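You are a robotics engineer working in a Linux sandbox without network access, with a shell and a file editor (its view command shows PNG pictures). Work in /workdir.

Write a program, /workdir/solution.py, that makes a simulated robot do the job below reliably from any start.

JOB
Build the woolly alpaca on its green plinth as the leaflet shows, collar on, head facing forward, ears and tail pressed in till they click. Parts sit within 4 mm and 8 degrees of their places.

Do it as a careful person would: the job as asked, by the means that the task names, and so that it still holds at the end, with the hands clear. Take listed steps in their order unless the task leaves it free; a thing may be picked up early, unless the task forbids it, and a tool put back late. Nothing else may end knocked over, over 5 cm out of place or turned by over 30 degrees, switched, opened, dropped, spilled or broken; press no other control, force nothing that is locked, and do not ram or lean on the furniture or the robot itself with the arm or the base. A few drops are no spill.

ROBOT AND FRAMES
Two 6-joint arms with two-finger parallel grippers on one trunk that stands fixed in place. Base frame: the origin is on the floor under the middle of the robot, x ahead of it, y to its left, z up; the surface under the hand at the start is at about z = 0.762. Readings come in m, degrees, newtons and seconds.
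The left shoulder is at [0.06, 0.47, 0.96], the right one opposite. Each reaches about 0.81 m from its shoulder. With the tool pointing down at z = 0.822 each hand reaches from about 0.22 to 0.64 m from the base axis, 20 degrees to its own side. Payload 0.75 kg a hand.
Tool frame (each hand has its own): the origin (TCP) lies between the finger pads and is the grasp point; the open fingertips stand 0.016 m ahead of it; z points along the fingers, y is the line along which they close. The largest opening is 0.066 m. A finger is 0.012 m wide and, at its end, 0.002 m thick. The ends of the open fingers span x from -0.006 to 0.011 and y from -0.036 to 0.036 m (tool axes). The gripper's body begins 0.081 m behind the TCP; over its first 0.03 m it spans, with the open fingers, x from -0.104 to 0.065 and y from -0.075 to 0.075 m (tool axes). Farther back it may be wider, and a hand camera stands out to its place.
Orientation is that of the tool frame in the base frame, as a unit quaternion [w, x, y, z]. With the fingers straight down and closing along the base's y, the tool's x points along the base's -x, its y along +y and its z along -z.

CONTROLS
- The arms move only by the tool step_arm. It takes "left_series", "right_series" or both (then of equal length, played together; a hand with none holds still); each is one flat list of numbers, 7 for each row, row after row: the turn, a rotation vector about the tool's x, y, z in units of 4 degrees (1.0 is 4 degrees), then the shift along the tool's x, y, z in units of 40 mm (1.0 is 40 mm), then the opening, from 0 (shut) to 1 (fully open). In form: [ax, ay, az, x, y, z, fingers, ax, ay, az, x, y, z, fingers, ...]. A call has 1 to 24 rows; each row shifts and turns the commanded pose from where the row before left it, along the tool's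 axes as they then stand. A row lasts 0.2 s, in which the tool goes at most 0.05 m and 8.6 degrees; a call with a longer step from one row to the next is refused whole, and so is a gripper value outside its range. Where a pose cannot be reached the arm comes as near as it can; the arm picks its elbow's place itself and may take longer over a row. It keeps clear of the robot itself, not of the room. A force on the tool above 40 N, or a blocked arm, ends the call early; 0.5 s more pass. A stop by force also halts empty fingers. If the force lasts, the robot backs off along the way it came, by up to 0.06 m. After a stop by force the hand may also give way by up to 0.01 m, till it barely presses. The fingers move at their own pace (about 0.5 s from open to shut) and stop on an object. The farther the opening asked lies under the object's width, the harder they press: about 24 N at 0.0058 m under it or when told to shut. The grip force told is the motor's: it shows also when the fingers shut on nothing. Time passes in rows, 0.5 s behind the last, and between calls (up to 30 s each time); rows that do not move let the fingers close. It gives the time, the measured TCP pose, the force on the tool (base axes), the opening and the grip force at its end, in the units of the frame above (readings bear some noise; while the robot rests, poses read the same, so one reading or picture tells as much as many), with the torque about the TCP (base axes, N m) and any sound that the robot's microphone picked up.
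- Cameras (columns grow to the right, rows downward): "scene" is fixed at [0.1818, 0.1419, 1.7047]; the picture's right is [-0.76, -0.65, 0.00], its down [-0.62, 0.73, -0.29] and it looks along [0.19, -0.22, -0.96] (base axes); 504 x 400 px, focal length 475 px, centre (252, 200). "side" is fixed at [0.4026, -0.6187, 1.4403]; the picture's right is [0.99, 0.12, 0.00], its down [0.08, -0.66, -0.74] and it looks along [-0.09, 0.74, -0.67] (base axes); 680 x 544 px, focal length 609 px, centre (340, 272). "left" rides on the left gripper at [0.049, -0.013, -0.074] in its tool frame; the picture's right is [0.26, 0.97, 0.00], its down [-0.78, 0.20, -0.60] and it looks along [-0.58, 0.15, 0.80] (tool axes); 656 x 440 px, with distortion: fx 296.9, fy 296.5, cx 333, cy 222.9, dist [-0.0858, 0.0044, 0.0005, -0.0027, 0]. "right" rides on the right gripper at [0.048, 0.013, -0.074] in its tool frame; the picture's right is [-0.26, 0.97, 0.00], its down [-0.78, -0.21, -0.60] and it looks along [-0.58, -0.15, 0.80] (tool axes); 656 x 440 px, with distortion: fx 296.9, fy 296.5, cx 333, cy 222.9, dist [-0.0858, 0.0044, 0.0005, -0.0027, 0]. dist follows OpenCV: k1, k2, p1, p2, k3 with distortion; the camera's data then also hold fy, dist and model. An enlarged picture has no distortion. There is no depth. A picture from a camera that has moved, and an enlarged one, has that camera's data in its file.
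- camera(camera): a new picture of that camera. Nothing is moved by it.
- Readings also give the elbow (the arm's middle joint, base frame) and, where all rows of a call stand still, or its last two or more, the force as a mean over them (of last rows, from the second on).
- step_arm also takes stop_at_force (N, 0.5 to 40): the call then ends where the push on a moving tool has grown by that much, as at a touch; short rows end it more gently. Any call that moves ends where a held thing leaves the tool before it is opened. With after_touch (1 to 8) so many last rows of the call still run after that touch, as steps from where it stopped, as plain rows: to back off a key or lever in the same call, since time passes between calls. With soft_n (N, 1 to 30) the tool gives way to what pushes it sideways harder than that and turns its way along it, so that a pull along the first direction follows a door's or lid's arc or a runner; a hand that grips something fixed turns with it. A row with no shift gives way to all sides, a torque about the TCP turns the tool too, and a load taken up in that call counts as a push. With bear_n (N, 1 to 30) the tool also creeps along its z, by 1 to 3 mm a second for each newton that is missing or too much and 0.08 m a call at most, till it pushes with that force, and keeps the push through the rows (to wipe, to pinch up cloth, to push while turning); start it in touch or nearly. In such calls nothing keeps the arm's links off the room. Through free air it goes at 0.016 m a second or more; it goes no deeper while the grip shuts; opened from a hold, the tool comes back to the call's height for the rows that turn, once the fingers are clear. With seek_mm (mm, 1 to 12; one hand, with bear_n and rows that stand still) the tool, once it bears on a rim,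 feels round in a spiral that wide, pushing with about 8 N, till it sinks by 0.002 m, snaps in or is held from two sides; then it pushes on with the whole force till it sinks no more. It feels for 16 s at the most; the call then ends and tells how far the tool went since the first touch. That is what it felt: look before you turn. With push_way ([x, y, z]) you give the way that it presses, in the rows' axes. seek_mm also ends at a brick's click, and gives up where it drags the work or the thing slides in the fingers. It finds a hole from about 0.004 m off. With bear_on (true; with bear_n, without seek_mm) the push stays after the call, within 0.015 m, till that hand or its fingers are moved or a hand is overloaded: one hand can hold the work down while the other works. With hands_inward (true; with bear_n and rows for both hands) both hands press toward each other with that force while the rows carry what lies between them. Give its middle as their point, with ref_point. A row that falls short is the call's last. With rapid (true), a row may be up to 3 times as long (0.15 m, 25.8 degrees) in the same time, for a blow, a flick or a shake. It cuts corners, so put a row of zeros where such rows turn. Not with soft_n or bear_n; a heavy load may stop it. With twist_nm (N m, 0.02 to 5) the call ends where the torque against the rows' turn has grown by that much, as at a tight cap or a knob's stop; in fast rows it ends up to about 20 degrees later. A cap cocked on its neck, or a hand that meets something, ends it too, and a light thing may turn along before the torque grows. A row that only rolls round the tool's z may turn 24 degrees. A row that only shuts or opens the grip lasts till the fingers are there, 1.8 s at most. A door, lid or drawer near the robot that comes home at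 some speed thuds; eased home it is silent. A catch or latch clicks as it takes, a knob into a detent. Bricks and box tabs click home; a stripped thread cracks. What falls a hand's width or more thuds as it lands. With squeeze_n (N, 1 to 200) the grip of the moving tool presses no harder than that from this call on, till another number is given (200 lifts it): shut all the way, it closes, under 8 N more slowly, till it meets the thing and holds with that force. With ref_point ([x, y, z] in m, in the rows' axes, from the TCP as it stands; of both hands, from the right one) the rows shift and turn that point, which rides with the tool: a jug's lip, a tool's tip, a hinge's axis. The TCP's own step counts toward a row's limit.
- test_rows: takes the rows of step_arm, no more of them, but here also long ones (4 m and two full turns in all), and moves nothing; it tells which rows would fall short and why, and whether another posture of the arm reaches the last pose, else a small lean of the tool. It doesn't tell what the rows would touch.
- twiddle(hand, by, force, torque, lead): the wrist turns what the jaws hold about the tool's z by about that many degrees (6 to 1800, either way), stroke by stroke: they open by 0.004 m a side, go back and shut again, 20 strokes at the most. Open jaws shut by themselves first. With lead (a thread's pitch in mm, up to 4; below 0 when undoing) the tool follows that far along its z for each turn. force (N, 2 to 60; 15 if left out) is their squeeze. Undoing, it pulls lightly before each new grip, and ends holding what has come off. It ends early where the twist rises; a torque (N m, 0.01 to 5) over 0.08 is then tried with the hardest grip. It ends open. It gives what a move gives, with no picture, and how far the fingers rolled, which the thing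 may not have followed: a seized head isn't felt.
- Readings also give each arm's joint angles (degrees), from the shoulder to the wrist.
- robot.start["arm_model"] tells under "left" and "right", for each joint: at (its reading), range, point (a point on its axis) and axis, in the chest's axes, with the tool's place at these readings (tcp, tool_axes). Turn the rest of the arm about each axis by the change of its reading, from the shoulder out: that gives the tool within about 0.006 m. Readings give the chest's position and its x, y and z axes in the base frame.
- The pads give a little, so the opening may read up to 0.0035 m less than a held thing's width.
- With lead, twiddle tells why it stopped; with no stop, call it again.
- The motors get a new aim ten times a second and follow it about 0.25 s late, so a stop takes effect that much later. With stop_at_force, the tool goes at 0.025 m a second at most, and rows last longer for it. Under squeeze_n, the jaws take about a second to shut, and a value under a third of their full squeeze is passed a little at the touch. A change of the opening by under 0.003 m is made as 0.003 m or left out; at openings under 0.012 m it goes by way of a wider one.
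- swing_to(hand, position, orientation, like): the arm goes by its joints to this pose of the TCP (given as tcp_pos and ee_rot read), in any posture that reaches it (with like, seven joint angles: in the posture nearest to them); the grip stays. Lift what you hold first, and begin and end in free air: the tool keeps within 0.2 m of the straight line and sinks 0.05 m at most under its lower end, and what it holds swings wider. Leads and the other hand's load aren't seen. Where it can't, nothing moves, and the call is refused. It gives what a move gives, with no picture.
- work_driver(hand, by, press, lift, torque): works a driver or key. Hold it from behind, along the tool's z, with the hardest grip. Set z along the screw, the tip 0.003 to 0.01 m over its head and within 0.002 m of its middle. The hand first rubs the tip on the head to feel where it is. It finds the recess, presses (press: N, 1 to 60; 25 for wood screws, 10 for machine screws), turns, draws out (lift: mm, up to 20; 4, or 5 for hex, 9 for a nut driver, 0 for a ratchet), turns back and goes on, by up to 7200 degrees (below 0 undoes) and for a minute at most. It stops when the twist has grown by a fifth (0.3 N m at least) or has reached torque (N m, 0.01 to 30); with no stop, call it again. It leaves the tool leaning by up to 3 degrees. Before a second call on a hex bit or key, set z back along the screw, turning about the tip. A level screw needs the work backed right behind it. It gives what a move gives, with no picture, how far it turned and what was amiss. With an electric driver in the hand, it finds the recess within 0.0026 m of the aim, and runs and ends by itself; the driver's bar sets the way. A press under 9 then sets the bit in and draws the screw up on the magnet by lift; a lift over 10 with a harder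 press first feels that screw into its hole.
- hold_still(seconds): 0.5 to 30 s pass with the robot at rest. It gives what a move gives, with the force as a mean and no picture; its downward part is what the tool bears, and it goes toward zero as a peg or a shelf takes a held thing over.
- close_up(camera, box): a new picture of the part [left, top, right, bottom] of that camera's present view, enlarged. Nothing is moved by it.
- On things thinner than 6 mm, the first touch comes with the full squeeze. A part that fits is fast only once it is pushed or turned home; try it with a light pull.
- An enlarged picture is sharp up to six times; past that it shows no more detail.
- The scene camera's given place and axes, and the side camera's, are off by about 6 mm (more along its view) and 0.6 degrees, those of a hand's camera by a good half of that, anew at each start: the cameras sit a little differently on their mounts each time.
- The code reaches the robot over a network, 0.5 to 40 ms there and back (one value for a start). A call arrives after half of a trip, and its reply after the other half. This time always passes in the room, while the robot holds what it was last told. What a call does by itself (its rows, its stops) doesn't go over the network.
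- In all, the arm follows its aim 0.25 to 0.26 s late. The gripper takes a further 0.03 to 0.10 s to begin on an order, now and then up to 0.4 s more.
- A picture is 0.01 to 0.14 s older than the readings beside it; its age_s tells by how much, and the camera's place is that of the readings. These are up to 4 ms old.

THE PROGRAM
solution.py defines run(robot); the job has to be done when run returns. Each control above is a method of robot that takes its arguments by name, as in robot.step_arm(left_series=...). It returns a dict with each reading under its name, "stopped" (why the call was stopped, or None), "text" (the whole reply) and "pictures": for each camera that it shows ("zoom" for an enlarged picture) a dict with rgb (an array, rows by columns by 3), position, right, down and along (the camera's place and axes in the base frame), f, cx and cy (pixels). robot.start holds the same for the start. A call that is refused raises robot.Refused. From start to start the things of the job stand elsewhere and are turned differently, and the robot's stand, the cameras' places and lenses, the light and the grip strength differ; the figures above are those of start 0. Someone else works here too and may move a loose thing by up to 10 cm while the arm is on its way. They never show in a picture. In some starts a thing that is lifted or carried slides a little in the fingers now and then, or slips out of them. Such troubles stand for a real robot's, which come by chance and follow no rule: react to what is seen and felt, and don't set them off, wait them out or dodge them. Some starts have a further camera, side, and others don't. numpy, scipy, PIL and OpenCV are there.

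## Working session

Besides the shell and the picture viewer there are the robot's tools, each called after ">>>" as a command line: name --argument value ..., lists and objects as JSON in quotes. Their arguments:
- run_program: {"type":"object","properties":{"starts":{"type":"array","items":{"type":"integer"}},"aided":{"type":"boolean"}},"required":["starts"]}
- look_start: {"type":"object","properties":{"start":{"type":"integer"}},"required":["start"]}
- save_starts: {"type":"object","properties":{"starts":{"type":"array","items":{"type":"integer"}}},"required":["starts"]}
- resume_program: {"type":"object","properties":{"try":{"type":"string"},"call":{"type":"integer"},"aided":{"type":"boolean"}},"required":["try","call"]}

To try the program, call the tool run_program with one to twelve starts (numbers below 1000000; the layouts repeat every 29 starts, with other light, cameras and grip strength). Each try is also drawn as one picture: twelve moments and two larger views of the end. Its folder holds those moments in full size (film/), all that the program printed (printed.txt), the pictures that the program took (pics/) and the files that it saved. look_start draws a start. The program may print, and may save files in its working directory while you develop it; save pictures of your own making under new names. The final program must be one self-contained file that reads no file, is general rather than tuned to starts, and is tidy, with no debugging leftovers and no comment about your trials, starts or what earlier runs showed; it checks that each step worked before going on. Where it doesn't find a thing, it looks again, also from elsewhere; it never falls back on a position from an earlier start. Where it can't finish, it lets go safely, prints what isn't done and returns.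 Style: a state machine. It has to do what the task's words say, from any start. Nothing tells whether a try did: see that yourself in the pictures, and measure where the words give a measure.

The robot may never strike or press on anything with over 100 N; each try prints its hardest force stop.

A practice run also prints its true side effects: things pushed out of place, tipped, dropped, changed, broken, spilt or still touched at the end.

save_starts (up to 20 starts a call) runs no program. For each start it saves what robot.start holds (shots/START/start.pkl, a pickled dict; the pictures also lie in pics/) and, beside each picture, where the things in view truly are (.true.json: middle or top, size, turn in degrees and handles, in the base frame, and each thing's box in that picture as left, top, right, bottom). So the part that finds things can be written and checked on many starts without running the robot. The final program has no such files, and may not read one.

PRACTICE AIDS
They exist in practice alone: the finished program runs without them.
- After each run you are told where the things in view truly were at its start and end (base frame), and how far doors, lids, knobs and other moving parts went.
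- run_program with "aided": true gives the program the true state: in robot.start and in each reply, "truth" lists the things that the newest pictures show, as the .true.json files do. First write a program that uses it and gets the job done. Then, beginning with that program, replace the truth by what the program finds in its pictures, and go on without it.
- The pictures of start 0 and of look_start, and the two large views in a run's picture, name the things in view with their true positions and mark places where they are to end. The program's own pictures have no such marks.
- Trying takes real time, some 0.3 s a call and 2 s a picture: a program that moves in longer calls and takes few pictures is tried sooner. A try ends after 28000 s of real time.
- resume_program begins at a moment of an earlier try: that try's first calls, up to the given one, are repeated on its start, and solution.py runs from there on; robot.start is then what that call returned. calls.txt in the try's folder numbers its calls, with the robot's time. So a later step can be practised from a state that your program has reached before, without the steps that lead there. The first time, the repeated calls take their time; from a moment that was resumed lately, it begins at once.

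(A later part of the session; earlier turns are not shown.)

```bash
cd /workdir && f(){ echo "--- $1"; awk -F'[][]' -v a=$2 -v b=$3 '$2>=a && $2<=b' runs/019_start$1/trace.txt | awk '!/^\[[0-9]+\]   n /' | cut -c1-200; }; f 15 464 516; f 17 228 335; f 18 508 612; f 20 42 70; f 23 490 511
```

```text
--- 15
[464] study [463, 464] *plinth=0.87 *head=0.91 [ 0.   0.1  0.1  0.  -0.  -0. ] [-1.1 -0.1 -0.4  0.3 -0.5  0.4] 0.2s
[464] RESULT head True [ 1.1  0.1 -0.4] 0.64 click False misses 0
[464] == CHOOSE
[464] PLAN ear right to ear [-5. 10. 32.] tilt 75 open 26 w 12 3.7s
[464] == REACH
[466] travel right [ 44.  28. 102.  20.  51.  75.] err [-0.1 -0.  -0.   0.3  0.  -0.7] 0.4s
[467] study [467] *ear=0.52 [ 0.5 -0.1  0.  -0.   0.  -1.4] 0.2s
[467] == SURVEY
[482] study [482] *plinth=0.94 *leg rack=0.76 *parts rack=0.83 *ear=0.61 [ 0.   0.4  0.   0.  -0.  -0. ] [-0.5 -0.9  0.   0.   0.  -2.9] 0.6s
[482] socket ear False
[482] locate ear 3 0.51 False [ 321. -132.  768.] tilt 90
[483] travel left [ 83.  29.  92. -48.  36.  82.] err [ 0.1  0.  -0.1  0.2  0.   0.1] 0.5s
[484] study [484]  0.0s
[484] socket ear False
[484] locate ear 3 0.64 True [ 640. -177.  768.] tilt 90
[484] == CHOOSE
[484] PLAN ear right to ear [-5. 10. 32.] tilt 60 open 34 w 12 3.6s
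[484] == REACH
[485] travel right [ 24.  48.  63.  12.  39. 157.] err [ 0.1  0.1 -0.1  0.1  0.2 -0.2] 0.1s
[486] study [486] *ear=0.17 [  4.  -12.1   0.    0.1  -0.1  -4.2] 0.2s
[486] == SURVEY
[501] study [501] *plinth=0.95 *leg rack=0.81 *parts rack=0.84 *ear=0.61 [ 0.   0.1  0.   0.  -0.  -0. ] [-0.1  0.1  0.  -0.   0.   0. ] 1.2s
[501] socket ear False
[501] locate ear 3 0.52 False [ 643. -189.  768.] tilt 90
[502] travel right [24. 28. 82.  7. 51. -9.] err [ 0.2 -0.1  0.4  0.1 -0.1  0.2] 0.0s
[503] study [503]  0.0s
[503] socket ear False
[503] locate ear 3 0.49 False [ 643. -189.  768.] tilt 90
[504] travel right [31. 32. 74.  7. 54. -8.] err [-0.   0.2 -0.3  0.1  0.2  0.1] 0.0s
[505] study [505]  0.0s
[505] socket ear False
[505] locate ear 3 0.39 False [ 643. -189.  768.] tilt 90
[506] travel right [17. 42. 52.  5. 87. -5.] err [-0.1 -0.1  0.2 -0.  -0.1  0. ] 0.0s
[507] study [507]  0.0s
[507] socket ear False
[507] locate ear 3 0.57 False [ 643. -189.  768.] tilt 90
[508] travel left [ 29.  19. 103.  46.  48. -87.] err [ 0.2 -0.2  0.3  0.1  0.1  0. ] 0.0s
[509] study [509]  0.0s
[509] socket ear False
[509] locate ear 3 0.48 False [ 643. -189.  768.] tilt 90
[510] travel right [28. 37. 61.  5. 82. -5.] err [ 0.  -0.1  0.2  0.  -0.  -0.3] 0.0s
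[511] study [511]  0.0s
[511] socket ear False
[511] locate ear 3 0.52 False [ 643. -189.  768.] tilt 90
[512] travel left [ 21.  32.  69.   0.  82. -36.] err [-0.   0.2 -0.2  0.  -0.   0. ] 0.0s
[513] study [513]  0.0s
[513] socket ear False
[513] locate ear 3 0.39 False [ 643. -189.  768.] tilt 90
[514] travel left [ 74.  31.  71. -22.  71.  89.] err [ 0.2 -0.4  0.6  0.1 -0.2  0.2] 0.4s
[515] study [515] leg rack=0.39 0.1s
[515] socket ear False
[515] locate ear 3 0.64 True [ 317. -128.  768.] tilt 90
[515] == CHOOSE
[515] PLAN ear right to ear [-5. 10. 32.] tilt 75 open 34 w 12 4.0s
[515] == REACH
--- 17
[229] settle True 2 [-0.5 -0.8 -7.3] -> [-0.8 -0.8 -0.1  0.  -0.1 -0.3]
[231] settle True 2 [-0.8 -0.8 -6.1] -> [-0.5  0.6  1.5  0.1  0.  -0. ]
[231] == TAKE
[232] grip 0.00 51.10
[236] study [236] *body=0.92 [0.1 0.2 0.6 0.  0.7 0.1] 0.1s
[236] == CARRY
[237] travel left [ 25.  33.  72.  51.  65. -85.] err [ 0.3  0.2 -0.6 -0.7  0.3  0.8] 0.0s
[238] REPLY None stopped in row 5 (right hand): the held thing left the tool; the commanded pose is now the measured one
[238] HALTED stopped in row 5 (right hand): the held thing left the tool; the commanded pose is now the measured one
[238] == RECOVER
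[239] grip 0.00 0.00
[243] == SURVEY
[257] study [257] *plinth=0.97 *leg rack=0.92 *parts rack=0.81 *head=0.90 *collar=0.88 *neck=0.81 *tail=0.63 *ear=0.76 *ear=0.73 [-0.1  0.   0.   0.  -0.   0.1] [-0.1  0.   0.  -0.   0.   0.2] 0.9s
[257] socket body False
[257] locate body 1 0.92 True [308.  59. 795.] tilt 0
[257] == CHOOSE
[257] PLAN body right to body [ 0.  0. 77.] tilt 15 open 66 w 50 14.1s
[257] == REACH
[258] travel right [67. 44. 65. -8. 57. 27.] err [ 0.1  0.  -0.3  0.4  0.5 -0.1] 0.1s
[259] study [259] *body=0.89 [ 0.2 -0.3  0.1 -0.   0.   0.1] 0.0s
[262] settle True 3 [  1.8  -0.6 -32.1] -> [-0.3  0.3  1.1  0.3  0.5  0.3]
[263] study [263] *body=0.84 [-0.  0.  0. -0.  0. -0.] 0.0s
[264] settle True 1 [-0.3  0.6 -4.1] -> [-0.3 -0.4 -0.1 -0.1  0.6 -0. ]
[266] settle True 2 [-0.3 -0.4 -6.1] -> [ 0.   0.5  0.5 -0.   0.5  0.5]
[266] == TAKE
[267] grip 0.00 51.10
[271] study [271] *body=0.91 [-0.4  0.5  0.7  0.3  0.5 -0. ] 0.1s
[271] == CARRY
[272] travel left [ 25.  33.  72.  51.  65. -85.] err [-0.1 -0.1 -0.4 -0.6  0.5  0.6] 0.0s
[273] travel right [ 47.  46.  50. -10.  70.  34.] err [ 0.1 -0.5  1.3 -0.2 -0.6  0.4] 0.1s
[273] == ALIGN
[275] study [274, 275] *plinth=0.91 *body=0.81 [ 0.1  0.3 -0.  -0.   0.   0. ] [-0.2 -1.  -2.3 -0.9  1.  -0.3] 0.1s
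[279] settle True 4 [ 2.2  3.4 -2.3] -> [ 0.6  0.6 -0.9  0.2 -0.1 -0. ]
[281] study [280, 281] *plinth=0.84 *body=0.82 [-0.1  0.   0.  -0.   0.  -0. ] [ 0.2  0.1 -0.3 -0.  -0.   0.1] 0.1s
[284] settle True 3 [ 0.4  0.7 -4. ] -> [-0.3  0.1 -0.5  0.4 -0.1  0. ]
[284] == INSERT
[291] == RELEASE
[292] grip 60.50 60.50
[295] == CHECK
[297] study [296, 297] *plinth=0.95 *body=0.84 [-0.  -0.1  0.  -0.  -0.   0.1] [-0.1 -0.5 -0.8 -0.6  0.1  0. ] 0.2s
[297] RESULT body True [ 0.2  0.3 -0.8] 0.57 click False misses 0
[297] == CHOOSE
[297] == FORESEE
[297] == CHOOSE
[297] PLAN tail right to tail [-46.   0.  44.] tilt 45 open 47 w 25 0.4s
[297] == REACH
[298] travel right [ 42.  25. 101. -22.  49. -98.] err [ 0.1  0.1 -0.2  0.  -0.  -0. ] 0.3s
[299] study [299] *tail=0.70 [ -0.4   3.  -11.9  11.8  11.    9.2] 0.4s
[300] == CHOOSE
[300] == SURVEY
[314] study [314] *plinth=0.97 *leg rack=0.94 *parts rack=0.78 *head=0.92 *collar=0.87 *neck=0.85 *tail=0.72 *ear=0.73 *ear=0.72 [-0.  -0.   0.  -0.  -0.  -0.1] [-0. -0.  0.  0.  0.  0.] 1.3s
[314] == CHOOSE
[314] PLAN tail right to table [390.  50. 769.] tilt 45 open 47 w 25 23.0s
[314] == REACH
[315] travel right [ 46.  35.  77. -26.  86. -51.] err [ 0.  -0.1  0.5  0.  -0.3  0.5] 0.1s
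[316] study [316] *tail=0.68 [-2.2  2.5  0.6  6.7 12.  -0.4] 0.4s
[317] == CHOOSE
[317] PLAN tail right to tail [-46.   0.  44.] tilt 45 open 34 w 25 0.5s
[317] == REACH
[318] travel right [  35.   28.   95.   -3.   56. -116.] err [-0.2 -0.2  0.3 -0.  -0.4  0.1] 0.0s
[319] study [319] *tail=0.46 [-3.3  0.8 -4.2  5.  14.6 -2.5] 0.3s
[319] == SURVEY
[332] study [332] *plinth=0.97 *leg rack=0.93 *parts rack=0.77 *head=0.91 *collar=0.88 *neck=0.83 *ear=0.73 *ear=0.75 [-0. -0.  0.  0.  0. -0.] [-0. -0.  0.  0.  0. -0.] 1.1s
[332] socket tail False
[332] locate tail 3 0.57 True [ 429. -221.  791.] tilt 60
[332] == CHOOSE
[332] == EXAMINE
[333] travel right [31. 23. 89.  3. 70. -5.] err [ 0.1  0.3 -0.2  0.1  0.   0.3] 0.0s
[334] study [334] *tail=0.70 [-0.8  5.2  6.2 -2.8  9.2  2.7] 0.4s
[334] == CHOOSE
[334] PLAN tail right to tail [-46.   0.  44.] tilt 30 open 47 w 25 0.2s
[334] == REACH
--- 18
[508] study [507, 508] *plinth=0.91 *head=0.92 [ 0.  -0.1  0.  -0.   0.   0.1] [ 0.4  0.3 -0.6 -2.2 -0.5 -2. ] 0.2s
[508] RESULT head True [ 0.3 -0.4 -0.6] 2.85 click False misses 0
[508] == CHOOSE
[508] PLAN ear right to ear [-5. 10. 32.] tilt 90 open 21 w 12 3.1s
[508] == REACH
[510] travel right [ 55.  36.  96. -25.  80. -35.] err [ 0.2  0.  -0.2  0.3  0.4  0.2] 0.0s
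[511] study [511] *ear=0.50 [-0.4  0.8 -0.3 -1.   0.3  0.7] 0.3s
[511] == SURVEY
[526] study [526] *plinth=0.96 *leg rack=0.88 *parts rack=0.75 *ear=0.57 [ 0.1  0.1 -0.  -0.  -0.   0. ] [-0.7  0.9  0.   0.  -0.   6.9] 0.8s
[526] socket ear False
[526] locate ear 3 0.49 False [ 339. -229.  769.] tilt 129
[527] travel right [ 36.   7. 108.   8.  70.  -7.] err [-0.2  0.2 -0.2  0.2  0.1 -0.2] 0.0s
[528] study [528]  0.0s
[528] socket ear False
[528] locate ear 3 0.61 True [ 337. -229.  773.] tilt 80
[528] == CHOOSE
[528] PLAN ear right to ear [-5. 10. 32.] tilt 52 open 34 w 12 3.7s
[528] == REACH
[529] travel right [ 53.  27. 107. -24.  65. -47.] err [-0.2 -0.4  0.5 -0.1 -0.6  0.3] 0.0s
[530] study [530] *ear=0.59 [-0.2 -0.1  1.1 -2.  -0.6 -2.7] 0.3s
[532] settle True 2 [  0.4   0.4 -21.1] -> [ 0.5 -0.5  1.   0.4 -0.  -0.4]
[533] study [533] *ear=0.80 [ 0.9 -0.1 -2.5 -4.9 -1.9 -3.3] 0.2s
[535] settle True 2 [ 2.4 -1.4 -8.5] -> [-0.5  0.9  0.2  0.1  0.1  0.1]
[539] settle True 4 [-0.5  0.9 -5.8] -> [ 0.3 -1.  -1.3 -0.2  0.   0. ]
[539] == TAKE
[540] grip 0.00 10.60
[544] study [544] *ear=0.82 [ 0.3 -0.7  0.4 -1.3 -0.4  0. ] 0.0s
[544] == CARRY
[545] travel left [ 47. -11. 113.  11.  33. -15.] err [ 0.2 -0.1 -0.2 -0.3  0.3  0.4] 0.0s
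[546] travel right [55. 23. 81. -6. 26.  9.] err [ 0.1 -0.1  0.6 -0.8 -0.4  0.7] 0.1s
[546] == ALIGN
[548] study [547, 548] *ear=0.88 [-0.  0.  0. -0. -0. -0.] [ 0.4  0.9 -0.1 -0.8  0.8 -0. ] 0.1s
[550] settle True 2 [ 0.2  0.5 -4.9] -> [-0.5  0.5 -0.1  0.1  0.   0.4]
[552] study [551, 552] *ear=0.87 [-0.  0.  0. -0. -0.  0.] [ 0.1  0.3  0.   0.  -0.1  0. ] 0.0s
[560] settle True 8 [-0.2  0.4 -4.3] -> [-0.2 -0.8 -0.1 -0.3  0.  -0.1]
[560] == INSERT
[572] == PRESS
[573] grip 22.40 22.70
[577] settle True 2 [0.7 0.8 1.8] -> [-0.   0.2  0.4 -0.2  0.  -0.3]
[578] grip 0.00 0.00
[579] grip 22.40 22.10
[580] settle True 1 [ 0.1  0.1 -3.5] -> [-0.2  0.2 -0.4  0.  -0.2 -0.4]
[581] grip 0.00 0.00
[582] grip 22.40 22.10
[587] settle True 5 [ -0.4   0.2 -11.5] -> [ 0.3  0.8  1.   0.2  0.1 -0.1]
[588] grip 0.00 9.50
[590] REPLY None stopped in row 1 (right hand): the held thing left the tool; the commanded pose is now the measured one
[590] HALTED stopped in row 1 (right hand): the held thing left the tool; the commanded pose is now the measured one
[590] == RECOVER
[591] grip 0.00 0.00
[595] == SURVEY
[611] study [611] *plinth=0.95 *leg rack=0.88 *parts rack=0.76 *ear=0.52 [-0.  0. -0.  0.  0. -0.] [ 0.   0.1  0.  -0.   0.   1.2] 1.0s
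[611] socket ear True
[611] == CHOOSE
[611] PLAN ear left to ear [-5. 10. 32.] tilt 75 open 34 w 12 0.1s
[611] == REACH
[612] travel left [ 51.   8. 117.  -2. -21.   0.] err [-0.  -0.5  0.5 -0.2 -0.   0.3] 0.1s
--- 20
[42] study [42] *ear=0.68 [ 1.1 -0.5 -0.   0.   0.   1.6] 0.4s
[42] == CHOOSE
[42] == FORESEE
[42] PLAN ear right to table [350.  75. 768.] tilt -72 open 14 w 8 33.8s
[42] == REACH
[43] travel right [ 53.  58.  44. -21.  84.  72.] err [-0.1  0.2 -0.2  0.2  0.3 -0.4] 0.0s
[44] study [44] *ear=0.68 [ 1.6  0.3  0.  -0.   0.  -0.2] 0.3s
[46] settle True 2 [  1.4   1.8 -19.1] -> [ 0.4  0.2  0.9 -0.4 -0.   0.1]
[47] study [47] *ear=0.72 [-0.3 -0.2  0.  -0.   0.  -0.7] 0.2s
[48] settle True 1 [ 0.3 -0.1 -5. ] -> [-0.1  1.   1.   0.2 -0.1  0.1]
[49] settle True 1 [-0.1  1.  -5. ] -> [ 0.1 -0.7 -1.4 -0.3  0.  -0. ]
[49] == TAKE
[50] grip 0.00 0.00
[51] grip 13.50 13.80
[51] == RECOVER
[54] == SURVEY
[69] study [69] *plinth=0.94 *body=0.91 *leg rack=0.77 *parts rack=0.87 *head=0.96 *collar=0.87 *neck=0.83 *tail=0.69 *ear=0.74 *ear=0.49 [ 0.2 -0.   0.   0.   0.  -0. ] [ 0.6 11.6  0.   0.  -0.  41. 
[69] == CHOOSE
[69] == FORESEE
[69] PLAN ear right to table [350.  74. 768.] tilt -78 open 19 w 5 29.8s
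[69] == REACH
[70] travel right [ 50.  55.  49. -18.  71.  31.] err [-0.  -0.2  0.3  0.3 -0.1 -0. ] 0.0s
--- 23
[490] study [489, 490] *plinth=0.89 *head=0.86 [ 0.3  0.2  0.   0.  -0.  -0.2] [-0.7  0.3 -0.5  0.3 -0.4  0.1] 0.2s
[490] RESULT head True [ 1.  -0.1 -0.5] 0.52 click False misses 0
[490] == CHOOSE
[490] PLAN ear left to ear [ -5. -10.  32.] tilt 75 open 34 w 12 2.5s
[490] == REACH
[491] travel left [37. 40. 73. 15. 75. 52.] err [ 0.2  0.  -0.5  0.   0.3 -0.1] 0.1s
[492] study [492] *ear=0.56 [-0.  -0.2  0.   0.   0.   0.4] 0.2s
[492] == SURVEY
[508] study [508] *plinth=0.97 *leg rack=0.80 *parts rack=0.84 *ear=0.60 [-0.  -0.1 -0.   0.   0.   0. ] [-0.  -0.   0.  -0.  -0.  -0.2] 0.3s
[508] socket ear False
[508] locate ear 3 0.44 False [409. 139. 768.] tilt 90
[509] travel left [41. 23. 83.  7. 75. -1.] err [-0.1 -0.2  0.2  0.1  0.4 -0. ] 0.0s
[510] study [510]  0.0s
[510] socket ear False
[510] locate ear 3 0.72 True [409. 138. 768.] tilt 90
[510] == CHOOSE
[510] PLAN ear left to ear [ -5. -10.  32.] tilt 75 open 34 w 12 1.9s
[510] == REACH
[511] travel left [38. 41. 73. 15. 76. 51.] err [-0.1 -0.1  0.2  0.1  0.1 -0.3] 0.0s
```

```bash
cd /workdir && ls && wc -l src/*.py && ls runs | tail -12 && cat build.py
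```

```text
build.py
dev
lay0.png
lay1.png
mont.py
old
pics
plotlay.py
runs
shots
solution.py
src
start0
tab.py
tab2.py
   326 src/a_geometry.py
   341 src/b_vision.py
   174 src/c_parts.py
   351 src/d_arm.py
   346 src/e_plan.py
   170 src/f_search.py
   427 src/g_senses.py
   513 src/h_job.py
  2648 total
018_start14
018_start20
018_start21
018_start26
019_start13
019_start15
019_start16
019_start17
019_start18
019_start20
019_start22
019_start23
import glob,sys
src=''.join(open(f).read() for f in sorted(glob.glob('/workdir/src/*.py')))
open('/workdir/dev/lib.py','w').write(src)
if len(sys.argv)>1 and sys.argv[1]=='final': open('/workdir/solution.py','w').write(src)
elif len(sys.argv)>1: open('/workdir/solution.py','w').write(src+'\n\n'+''.join(open(f'/workdir/dev/{n}.py').read() for n in sys.argv[1:]))
```

```bash
cd /workdir && cat src/h_job.py
```

```text
# ----------------------------------------------------------------------------------------------
# The job
# ----------------------------------------------------------------------------------------------

PRESS_FORCES = (6, 11, 15, 18, 21, 24, 27, 30)
WRIGGLES = (0, 0, 1 / 3, -1 / 3, 2 / 3, -2 / 3, 1, -1)
EAR_SHOULDER = 20.5 * MM
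MOST_MISSES, MOST_TRIES, MOST_SURVEYS, MOST_STATES = 6, 14, 30, 900


class State(Enum):
    SURVEY = auto()
    FORESEE = auto()
    EXAMINE = auto()
    CHOOSE = auto()
    REACH = auto()
    TAKE = auto()
    CARRY = auto()
    ALIGN = auto()
    INSERT = auto()
    PRESS = auto()
    RELEASE = auto()
    CHECK = auto()
    RECOVER = auto()
    INSPECT = auto()
    GIVE_UP = auto()
    DONE = auto()


def offset_from(seat, part):
    """How far the part's leading point is from its place in the seat, and by what angle the part is askew."""
    entry = np.array(HANDLING[part.name].entry) * MM
    local = inverse(seat_pose(seat)) @ part.world
    askew = norm(rot_log(local[:3, :3])) if HANDLING[part.name].turns == 1 else angle_between(local[:3, 2], UP)
    return apply(local, entry) - entry, askew


class Job:
    """Builds the alpaca: each state is a method that gives the next one."""

    def __init__(self, robot):
        self.place = Workplace(robot)
        self.seated, self.tries, self.surveys, self.inspections = {}, Counter(), 0, 0
        self.part = self.grasp = self.setting = self.eye = None
        self.misses, self.leeway, self.within_reach = 0, 0.0, {}

    @property
    def arm(self):
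        return self.grasp.arm

    @property
    def holding(self):
        return self.grasp is not None and self.arm.held is not None

    def run(self):
        state = State.SURVEY
        for count in itertools.count():
            if state is State.DONE:
                return
            if count >= MOST_STATES:
                state = State.GIVE_UP
            try:
                state = getattr(self, state.name.lower())()
            except (Halted, self.place.robot.Refused):
                state = State.DONE if state is State.GIVE_UP else State.RECOVER

    # What is to be done

    def open_steps(self):
        """The steps that are not done: the kind of part, and its free seats."""
        steps = []
        for name, base, holes in STEPS:
            taken = [seat.local[:3, 3] for seat in self.seated.values() if seat.name == name]
            free = [hole for hole in holes if all(norm(np.array(hole) * MM - place) > MM for place in taken)]
            if free:
                steps.append((name, seats_on(name, self.place.named(base)[0], free)))
        return steps

    def loose(self, name):
        return [t for t in self.place.named(name) if t not in self.seated]

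    def planner(self, part, leeway=0.0):
        return Planner(part, self.place.things, self.place.arms, self.leeway + leeway)

    def stages(self, seat):
        """Supposes a part in the seat. Gives for each later one how awkward its seat is, that seat, and what stands then."""
        things = [t for t in self.place.things if t.name not in HANDLING or t in self.seated]
        built = {seat.name: Frame(seat.name, seat.local, seat.base, SHAPES[seat.name])}
        things.append(built[seat.name])
        for name, seats in self.open_steps():
            seats = [s._replace(base=built.get(s.base.name, s.base)) for s in seats
                     if name != "leg" and (name != seat.name or norm((s.local - seat.local)[:3, 3]) > MM)]
            while seats:
                planner = Planner(Frame(name, shape=SHAPES[name]), things, self.place.arms)
                costs = [min((option[0] for option in planner.suitable([s])), default=10) for s in seats]
                hardest = seats.pop(int(np.argmax(costs)))
                yield max(costs), hardest, list(things)
                built[name] = Frame(name, hardest.local, hardest.base, SHAPES[name])
                things.append(built[name])

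    def ranked(self, name, seats):
        """The seats, those first that leave the most room for what comes later."""
        if name == "leg":
            source = np.mean([middle(t) for t in self.loose(name)], axis=0)
            shoulder = min((arm.origin for arm in self.place.arms), key=lambda origin: norm(origin - source))
            return sorted(seats, key=lambda seat: -norm(seat_pose(seat)[:3, 3] - shoulder))
        return sorted(seats, key=lambda seat: sum(stage[0] for stage in self.stages(seat)) if len(seats) > 1 else 0)

    def uncertain(self, step):
        """The parts for later steps that are not known to stay within reach while the alpaca grows."""
        return [t for t in self.place.things if t.name in HANDLING and t.name not in ("leg", "body", step)
                and t.parent is None and self.tries[t, "foreseen"] < 6
                and norm(middle(t) - self.within_reach.get((t, step), 0)) > 0.008]

    def neighbours(self, part, within):
        """The loose parts near the part, nearest first."""
        points = apply(part.world, part.shape.cloud(4))
        gaps = {t: Solids([t]).distances(points, within).min() for t in self.place.things
                if t.name in HANDLING and t is not part and t.parent is None}
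        return sorted((t for t, gap in gaps.items() if gap < within), key=gaps.get)

    def burden(self, part):
        """The loose parts that lie on the part."""
        return [t for t in self.neighbours(part, 3 * MM)
                if t.name in SMALL and raised(t) > 3 * MM and middle(t)[2] > middle(part)[2] + 3 * MM]

    def options(self, name, seats):
        """Ways to get on with a step, the best first: cost, grasp, setting and part."""
        parts = [t for t in self.loose(name) if t not in self.place.lost]
        begun = [t for t in parts if t.parent is seats[0].base]
        if begun:
            parts, seats = begun[:1], [min(seats, key=lambda seat: norm((seat.local - begun[0].local)[:3, 3])
                                           + 0.01 * offset_from(seat, begun[0])[1])]
        free = [t for t in parts if not self.burden(t)]
        for seat in self.ranked(name, seats):
            for limit in (7.0, 14.0):
                yield min(((*self.planner(t).direct([seat], limit), t) for t in free),
                          key=lambda option: option[0], default=(0, None))
                for part in free if self.tries[name, "moved"] < 2 * len(parts) + 3 and limit < 10 else ():
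                    yield *self.planner(part).detour([seat], self.place.free_spots(part)), part
        for part in parts:
            for thing in self.burden(part) + self.neighbours(part, 0.035):
                yield *self.planner(thing).detour([], self.place.free_spots(thing)), thing

    # Looking at the work

    def look_at_part(self, radius):
        """Looks at the part from the hand that is to take it; tells whether it is there."""
        part = self.part
        return self.place.shows_part(self.place.snap(self.arm, ball(apply(part.world, hub(part)), radius)), part)

    def miss_part(self):
        """Notes that the part is not where it was thought to be; gives the next state."""
        if self.part.parent is None:
            self.place.mirages.append((self.part.name, apply(self.part.world, hub(self.part))))
            self.place.lose(self.part)
        return State.SURVEY

    def upset(self):
        """Whether the pictures have shown that something was moved."""
        self.tries["upset"] += self.place.upset
        return self.place.upset and self.tries["upset"] < MOST_TRIES

    def look_at_work(self, seat=None):
        """Looks at the part, and at the mouth of a seat, from its hand and from the watching one."""
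        place, handling = self.place, HANDLING[self.part.name]
        points, targets = [ball(p, 0.012) for p in apply(self.part.world, self.part.shape.cloud(20))], [self.part]
        if seat is not None and seat.base is not TABLE:
            points.append(ball(apply(seat_pose(seat), (handling.entry + handling.mouth * UP) * MM), 0.03))
            targets.insert(0, seat.base.chain()[-1])
        if self.holding:
            place.belief.loosen(self.part, 0.04 * jolt(self.part))
        shots = [place.snap(self.arm, np.vstack(points))]
        if self.eye is not None and seat is not None:
            shots.append(place.snap(self.eye, np.vstack(points), 6))
        return place.study(shots, targets)

    def seat_is_there(self, scores):
        base = self.setting.seat.base
        seen = [scores[t] for t in self.place.family(base.chain()[-1]) if t in scores and t is not self.part]
        return base is TABLE or (bool(seen) and scores.get(base, max(seen)) > FOUND)

    def hold(self):
        """The present hold, as the pictures have shown it."""
        return self.grasp.hold._replace(pose=inverse(self.part.local))

    def aim(self, height):
        """The tool's goal, and its leading point, for the part that high above its seat."""
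        goal = shifted(seat_pose(self.setting.seat, self.setting.turn), height * UP) @ inverse(self.part.local)
        entry = self.grasp.hold.grip if self.setting.seat.base is TABLE else np.array(HANDLING[self.part.name].entry) * MM
        return goal, apply(self.part.local, entry)

    def height(self):
        return -self.arm.miss(*self.aim(0.0))[2]

    def mouth(self):
        return 0.0 if self.setting.seat.base is TABLE else HANDLING[self.part.name].mouth * MM

    def slipped_out(self):
        return self.arm.width < 0.35 * self.grasp.hold.width * MM

    def put_back(self):
        """Lets the part go where it was taken from."""
        arm = self.arm
        self.place.travel(arm, self.grasp.hover)
        arm.line(arm.pose_at(self.grasp.angles)[:3, 3] + 3 * MM * UP - arm.tool.world[:3, 3], 0.012)
        arm.grip(self.grasp.opening)
        arm.held = None
        self.place.lose(self.part)
        arm.line(0.04 * UP, 0.015)

    # The states

    def survey(self):
        """Finds out where everything is: from overhead, and from the hands for what that doesn't show."""
        place = self.place
        self.surveys, self.eye = self.surveys + 1, None
        if self.surveys > MOST_SURVEYS:
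            return State.GIVE_UP
        if self.holding:
            place.travel(self.arm, self.grasp.hover)
        for arm in sorted(place.arms, key=lambda a: -a.tool.world[2, 3]) * 2:
            place.park(arm)
        place.take_stock(place.survey_shot())
        for arm in place.arms:
            if arm not in place.calibrated and place.named("plinth")[0] not in place.lost:
                place.calibrate(arm)
        wanted = [t for t in place.lost if t.parent is None and (t.name != "parts rack" or self.surveys == 1)
                  and self.tries[t, "sought"] < 3]
        if wanted:
            self.tries.update((t, "sought") for t in wanted)
            place.sweep(wanted)
        self.seated, place.upset = {t: seat for t, seat in self.seated.items() if t.parent is seat.base}, False
        if len(place.calibrated) < len(place.arms):
            return State.SURVEY
        return State.CARRY if self.holding else State.CHOOSE

    def foresee(self):
        """Moves a loose part now, if the grown alpaca would make it hard to take when its turn comes."""
        steps = self.open_steps()
        seat = self.ranked(*next(step for step in steps if step[0] != "leg"))[0]
        stages = {stage[1].name: stage[1:] for stage in self.stages(seat)}
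        for part in self.uncertain(steps[0][0]):
            seat, things = stages.get(part.name, (None, []))
            later = Planner(part, things, self.place.arms, -2 * MM)
            cost = 0 if seat is None or self.burden(part) else later.easiest(7)
            if cost > 2 and (cost >= 7 or cost > self.planner(part, -2 * MM).easiest(7) + 2):
                self.part = part
                self.tries[part, "foreseen"] += 1
                if not self.tries[part, "examined"]:
                    return State.EXAMINE
                _, grasp, setting = self.planner(part).detour([seat], self.place.free_spots(part), later)
                if grasp:
                    self.grasp, self.setting = grasp, setting
                    return State.REACH
            self.within_reach[part, steps[0][0]] = middle(part)
        return State.CHOOSE

    def examine(self):
        """Looks closely at a part that seems hard to take; it may not lie as it was seen from afar."""
        self.tries[self.part, "examined"] += 1
        return State.CHOOSE if self.place.confirm(self.part) else self.miss_part()

    def choose(self):
        """Picks the next part, and the way to bring it to its seat or to a better place on the table."""
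        steps = self.open_steps()
        if not steps:
            return State.INSPECT
        name, seats = steps[0]
        self.leeway = np.clip(0.5 * (self.tries[name, len(seats)] - 2), 0, 2) * MM
        if self.upset():
            return State.SURVEY
        if seats[0].base not in self.place.lost and self.uncertain(name):
            return State.FORESEE
        self.tries[name, len(seats)] += 1
        if self.tries[name, len(seats)] > MOST_TRIES:
            return State.GIVE_UP
        if seats[0].base not in self.place.lost:
            for option in self.options(name, seats):
                if option[1] is not None:
                    _, self.grasp, self.setting, self.part = option
                    self.tries[name, "moved"] += self.setting.seat.base is TABLE
                    return State.REACH
        parts = [t for t in self.loose(name) if t not in self.place.lost]
        if not parts or self.tries[name, len(seats)] % 2 == 0:
            return State.SURVEY
        self.part = min(parts, key=lambda part: self.tries[part, "examined"])
        return State.EXAMINE

    def reach(self):
        """Brings the open hand over the part, and down around it."""
        place, arm, part, hold = self.place, self.arm, self.part, self.grasp.hold
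        self.eye, arm.opening = None, self.grasp.opening
        if clearance(arm, self.grasp.angles, arm.opening, Solids(place.other(arm).limbs), tips=False) < 0.02:
            place.park(place.other(arm))
        place.travel(arm, self.grasp.hover)
        place.belief.loosen(part, 0.05 * jolt(part))
        if not self.look_at_part(0.06):
            return self.miss_part()
        if self.upset():
            return State.SURVEY
        for above in (0.012, 0.0):
            goal = part.world @ hold.pose
            angles = arm.posture_near(goal, arm.angles)
            if angles is None or self.planner(part, 0.9 * MM).try_grasp(arm, hold, angles)[1] is None:
                arm.line(0.025 * UP)
                return State.CHOOSE
            if above and not (arm.settle(shifted(goal, above * UP), FINGERTIP, 1.5 * MM)
                              and self.look_at_part(0.04)):
                return State.RECOVER
        arm.settle(shifted(goal, 0.006 * UP), FINGERTIP, 1.2 * MM, 0.008, 4)
        arm.settle(goal, FINGERTIP, 1.1 * MM, 0.004, 3, push=0)
        miss = arm.miss(goal, FINGERTIP)
        return State.TAKE if norm(miss[:2]) < 2.7 * MM and miss[2] > -4.5 * MM else State.RECOVER

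    def take(self):
        """Shuts the fingers, checks that they hold the part, and lifts it clear."""
        place, arm, part, hold = self.place, self.arm, self.part, self.grasp.hold
        arm.grip(0)
        if self.slipped_out() or not -5 * MM < arm.width - hold.width * MM < 3.5 * MM:
            arm.grip(self.grasp.opening)
            place.belief.loosen(part, jolt(part))
            return State.RECOVER
        carrier, arm.held, arm.clicked, self.misses = part.parent, part, False, 0
        part.hang_on(arm.tool)
        part.local = shifted(part.local, (0, -apply(part.local, hold.grip)[1], 0))
        place.belief.restart(part, 0.2 * jolt(part))
        if carrier is not None:
            place.belief.loosen(carrier.chain()[-1], 0.15 * jolt(carrier.chain()[-1]))
        if carrier is self.setting.seat.base and self.height() < self.mouth() - 4 * MM:
            return State.INSERT
        arm.rise(0.006 if carrier is None else 0.018, 0.005)
        arm.line(max(arm.pose_at(self.grasp.hover)[2, 3] - arm.tool.world[2, 3], 0.02) * UP)
        self.look_at_work()
        return State.RECOVER if self.slipped_out() else State.CARRY

    def carry(self):
        """Takes the part over its seat, with the other hand posted to watch."""
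        place, arm, seat = self.place, self.arm, self.setting.seat
        planner = self.planner(self.part)
        seats = [seat] if seat.base not in place.lost and self.misses <= MOST_MISSES else []
        self.setting = (planner.setting(arm, self.hold(), seats)[1]
                        or planner.put_down(arm, self.hold(), place.free_spots(self.part, 12)))
        if self.setting is None:
            self.put_back()
            return State.SURVEY
        seat, eye, handling = self.setting.seat, place.other(arm), HANDLING[self.part.name]
        mouth = apply(seat_pose(seat), (handling.entry + (handling.mouth + 8) * UP) * MM)
        pegs = [apply(leg.world, (0, 0, 0.068)) for leg in place.named("leg")]
        points = np.array(pegs) if seat.name == "body" else ball(mouth, 0.005)
        postures = [self.setting.angles, self.setting.hover]
        self.eye = eye if seat.base is not TABLE and place.watch(eye, arm, postures, points) else None
        if self.eye is None:
            place.park(eye)
        place.travel(arm, self.setting.hover)
        return State.ALIGN

    def align(self):
        """Lines the part up just above the mouth of its seat, by what the two cameras show."""
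        arm, seat = self.arm, self.setting.seat
        for above in (0.007, 0.003) if seat.base is not TABLE else (0.004,):
            scores = self.look_at_work(seat)
            if self.slipped_out():
                return State.RECOVER
            if not self.seat_is_there(scores) or self.upset():
                arm.line(0.03 * UP)
                return State.SURVEY
            angles = arm.posture_near(self.aim(0.0)[0], arm.angles)
            if angles is None or norm(arm.miss(*self.aim(0.0))[3:]) > 6 * DEG and self.misses < 4:
                self.misses += 1
                arm.line(0.015 * UP)
                return State.CARRY
            arm.settle(*self.aim(self.mouth() + above), max(0.2 * above, 0.6 * MM))
        return State.INSERT

    def insert(self):
        """Lowers the part in short, light moves, and wriggles it where it sticks. Where it stays on the rim, it is
        lifted and lined up anew; one that stands firm in the mouth is let go, to settle by itself."""
        arm, mouth, stalls, turn = self.arm, self.mouth(), 0, self.setting.turn
        for _ in range(50):
            height = self.height()
            wriggle = HANDLING[self.part.name].wriggle * DEG * (2.5 * MM < height < mouth - 1.2 * MM)
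            if height < 0.7 * MM or stalls >= (len(WRIGGLES) if wriggle else 3):
                break
            stride = 0.0022 if height > mouth - 5 * MM else 0.004 if height < 0.02 else 0.008
            turn = turn if stalls else self.setting.turn
            self.setting = self.setting._replace(turn=turn + WRIGGLES[stalls] * wriggle)
            arm.nudge(*self.aim(max(height - stride, -MM)), push=min(0.01 + 0.8 * stalls, 3))
            stalls = stalls + 1 if height - self.height() < 0.25 * min(stride, height) else 0
        self.setting = self.setting._replace(turn=turn if stalls else self.setting.turn)
        if self.slipped_out():
            return State.RECOVER
        firm = self.part.name in ("neck", "body", "head") and self.misses >= 2
        if mouth and self.height() > mouth - (1.2 * MM if firm else 4 * MM):
            self.misses += 1
            arm.settle(*self.aim(max(mouth, self.height()) + 4 * MM), 1.5 * MM, tries=2, push=0)
            return State.ALIGN if self.misses <= MOST_MISSES else State.CARRY
        return State.PRESS if self.part.name in SMALL and mouth else State.RELEASE

    def press(self):
        """Presses an ear or the tail straight down, harder and harder, till it clicks.
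        An ear is first taken by its tapering tip, where the fingers cannot slide down it."""
        arm, part = self.arm, self.part
        if part.name == "ear":
            standing, tool = part.world, arm.tool.world
            shoulder = apply(standing, EAR_SHOULDER * UP)[2] - TABLE_Z - lowest_tip(tool, 0)
            for rise in shoulder, shoulder - 3 * MM, 0.0:
                arm.grip(self.setting.opening)
                arm.rise(rise - 2 * MM + arm.miss(tool, FINGERTIP)[2], 0.008)
                arm.settle(shifted(tool, rise * UP), FINGERTIP, 0.8 * MM, tries=5, push=0)
                arm.grip(0)
                if arm.width > 4 * MM:
                    break
            part.local = inverse(arm.tool.world) @ standing
        for force in PRESS_FORCES:
            if arm.clicked or self.height() < -9 * MM:
                break
            arm.nudge(*self.aim(self.height() - MM), push=force)
        arm.nudge(*self.aim(self.height()), push=0)
        return State.RELEASE

    def release(self):
        """Opens the fingers and draws them straight up, or back from under a part that stands on an edge."""
        place, arm, part, seat = self.place, self.arm, self.part, self.setting.seat
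        arm.grip(self.setting.opening)
        part.hang_on(None if seat.base is TABLE else seat.base)
        arm.held = None
        if seat.name == "edge":
            arm.line(-0.045 * arm.tool.world[:3, 2], 0.008)
            arm.line(0.03 * UP)
            part.local = toppled(part)
            place.belief.restart(part, jolt(part))
            return State.SURVEY
        if seat.base is TABLE:
            part.local = seat_pose(seat, self.setting.turn)
        else:
            part.local = seat.local
            if arm.clicked and part.name in SMALL:
                self.seated[part] = seat
            place.belief.loosen(seat.base.chain()[-1], 0.06 * jolt(seat.base.chain()[-1]))
        place.belief.restart(part, (0.01 if arm.clicked else 0.3) * jolt(part))
        arm.rise(0.014, 0.007)
        arm.line(max(arm.pose_at(self.setting.hover)[2, 3] - arm.tool.world[2, 3] + 0.01, 0.025) * UP)
        return State.CHECK

    def check(self):
        """Looks whether the part sits where it should; an ear or the tail has to have clicked, too."""
        part, seat = self.part, self.setting.seat
        if self.look_at_work(seat).get(part, 0) < FOUND and not self.place.confirm(part):
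            self.place.lose(part)
            return State.SURVEY
        if seat.base is not TABLE and part not in self.seated:
            offset, askew = offset_from(seat, part)
            self.tries[part, "set"] += 1
            if norm(offset) < 2.5 * MM and askew < 6 * DEG and (part.name not in SMALL or self.tries[part, "set"] > 3):
                self.seated[part] = seat
        return State.CHOOSE

    def recover(self):
        """After a stop, a slip or a miss: gets the hand clear, and finds out how things stand."""
        self.tries["recover"] += 1
        if self.grasp is None or self.tries["recover"] > 4 * MOST_TRIES:
            return State.SURVEY if self.grasp is None else State.GIVE_UP
        arm = self.arm
        if self.holding:
            arm.grip(0)
        if self.holding and self.slipped_out():
            arm.held, arm.opening = None, self.grasp.opening
            self.place.lose(self.part)
        if arm.tool.world[2, 3] < TABLE_Z + 0.3:
            arm.rise(0.012, 0.006)
            arm.line(0.04 * UP)
        return State.SURVEY

    def inspect(self):
        """Looks the finished alpaca over from both sides, and parks the arms."""
        place, centre, scores = self.place, middle(self.place.named("body")[0]) + 0.02 * UP, {}
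        self.inspections += 1
        views = [(swing, elevation, 0, 0.28) for elevation in (30, 45) for swing in (0, 20, -20)]
        for arm in place.arms:
            if place.view(arm, centre, views):
                place.belief.loosen(arm.tool, spread(1.5, 0.6))
                for part, score in place.study([place.snap(arm, ball(centre, 0.14))], place.named("plinth")).items():
                    scores[part] = max(score, scores.get(part, 0))
        gone = [part for part in self.seated if scores.get(part, 0) < FOUND + 0.1 and not place.confirm(part)]
        off = [part for part, seat in self.seated.items()
               if norm(offset_from(seat, part)[0]) > 3.5 * MM or offset_from(seat, part)[1] > 7 * DEG]
        if (gone or off) and self.inspections < 3:
            for part in gone:
                place.lose(part)
            for part in off:
                del self.seated[part]
            return State.SURVEY
        for arm in place.arms * 2:
            place.park(arm)
        if gone or off:
            print("Not done: these parts may not sit right:", ", ".join(part.name for part in gone + off))
        return State.DONE

    def give_up(self):
        """Puts down what is held, parks the arms and tells what is missing."""
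        print("Not done:", ", ".join(name for name, _ in self.open_steps()) or "the last inspection")
        if self.holding:
            self.put_back()
        for arm in self.place.arms * 2:
            self.place.park(arm)
        return State.DONE


def run(robot):
    Job(robot).run()
```

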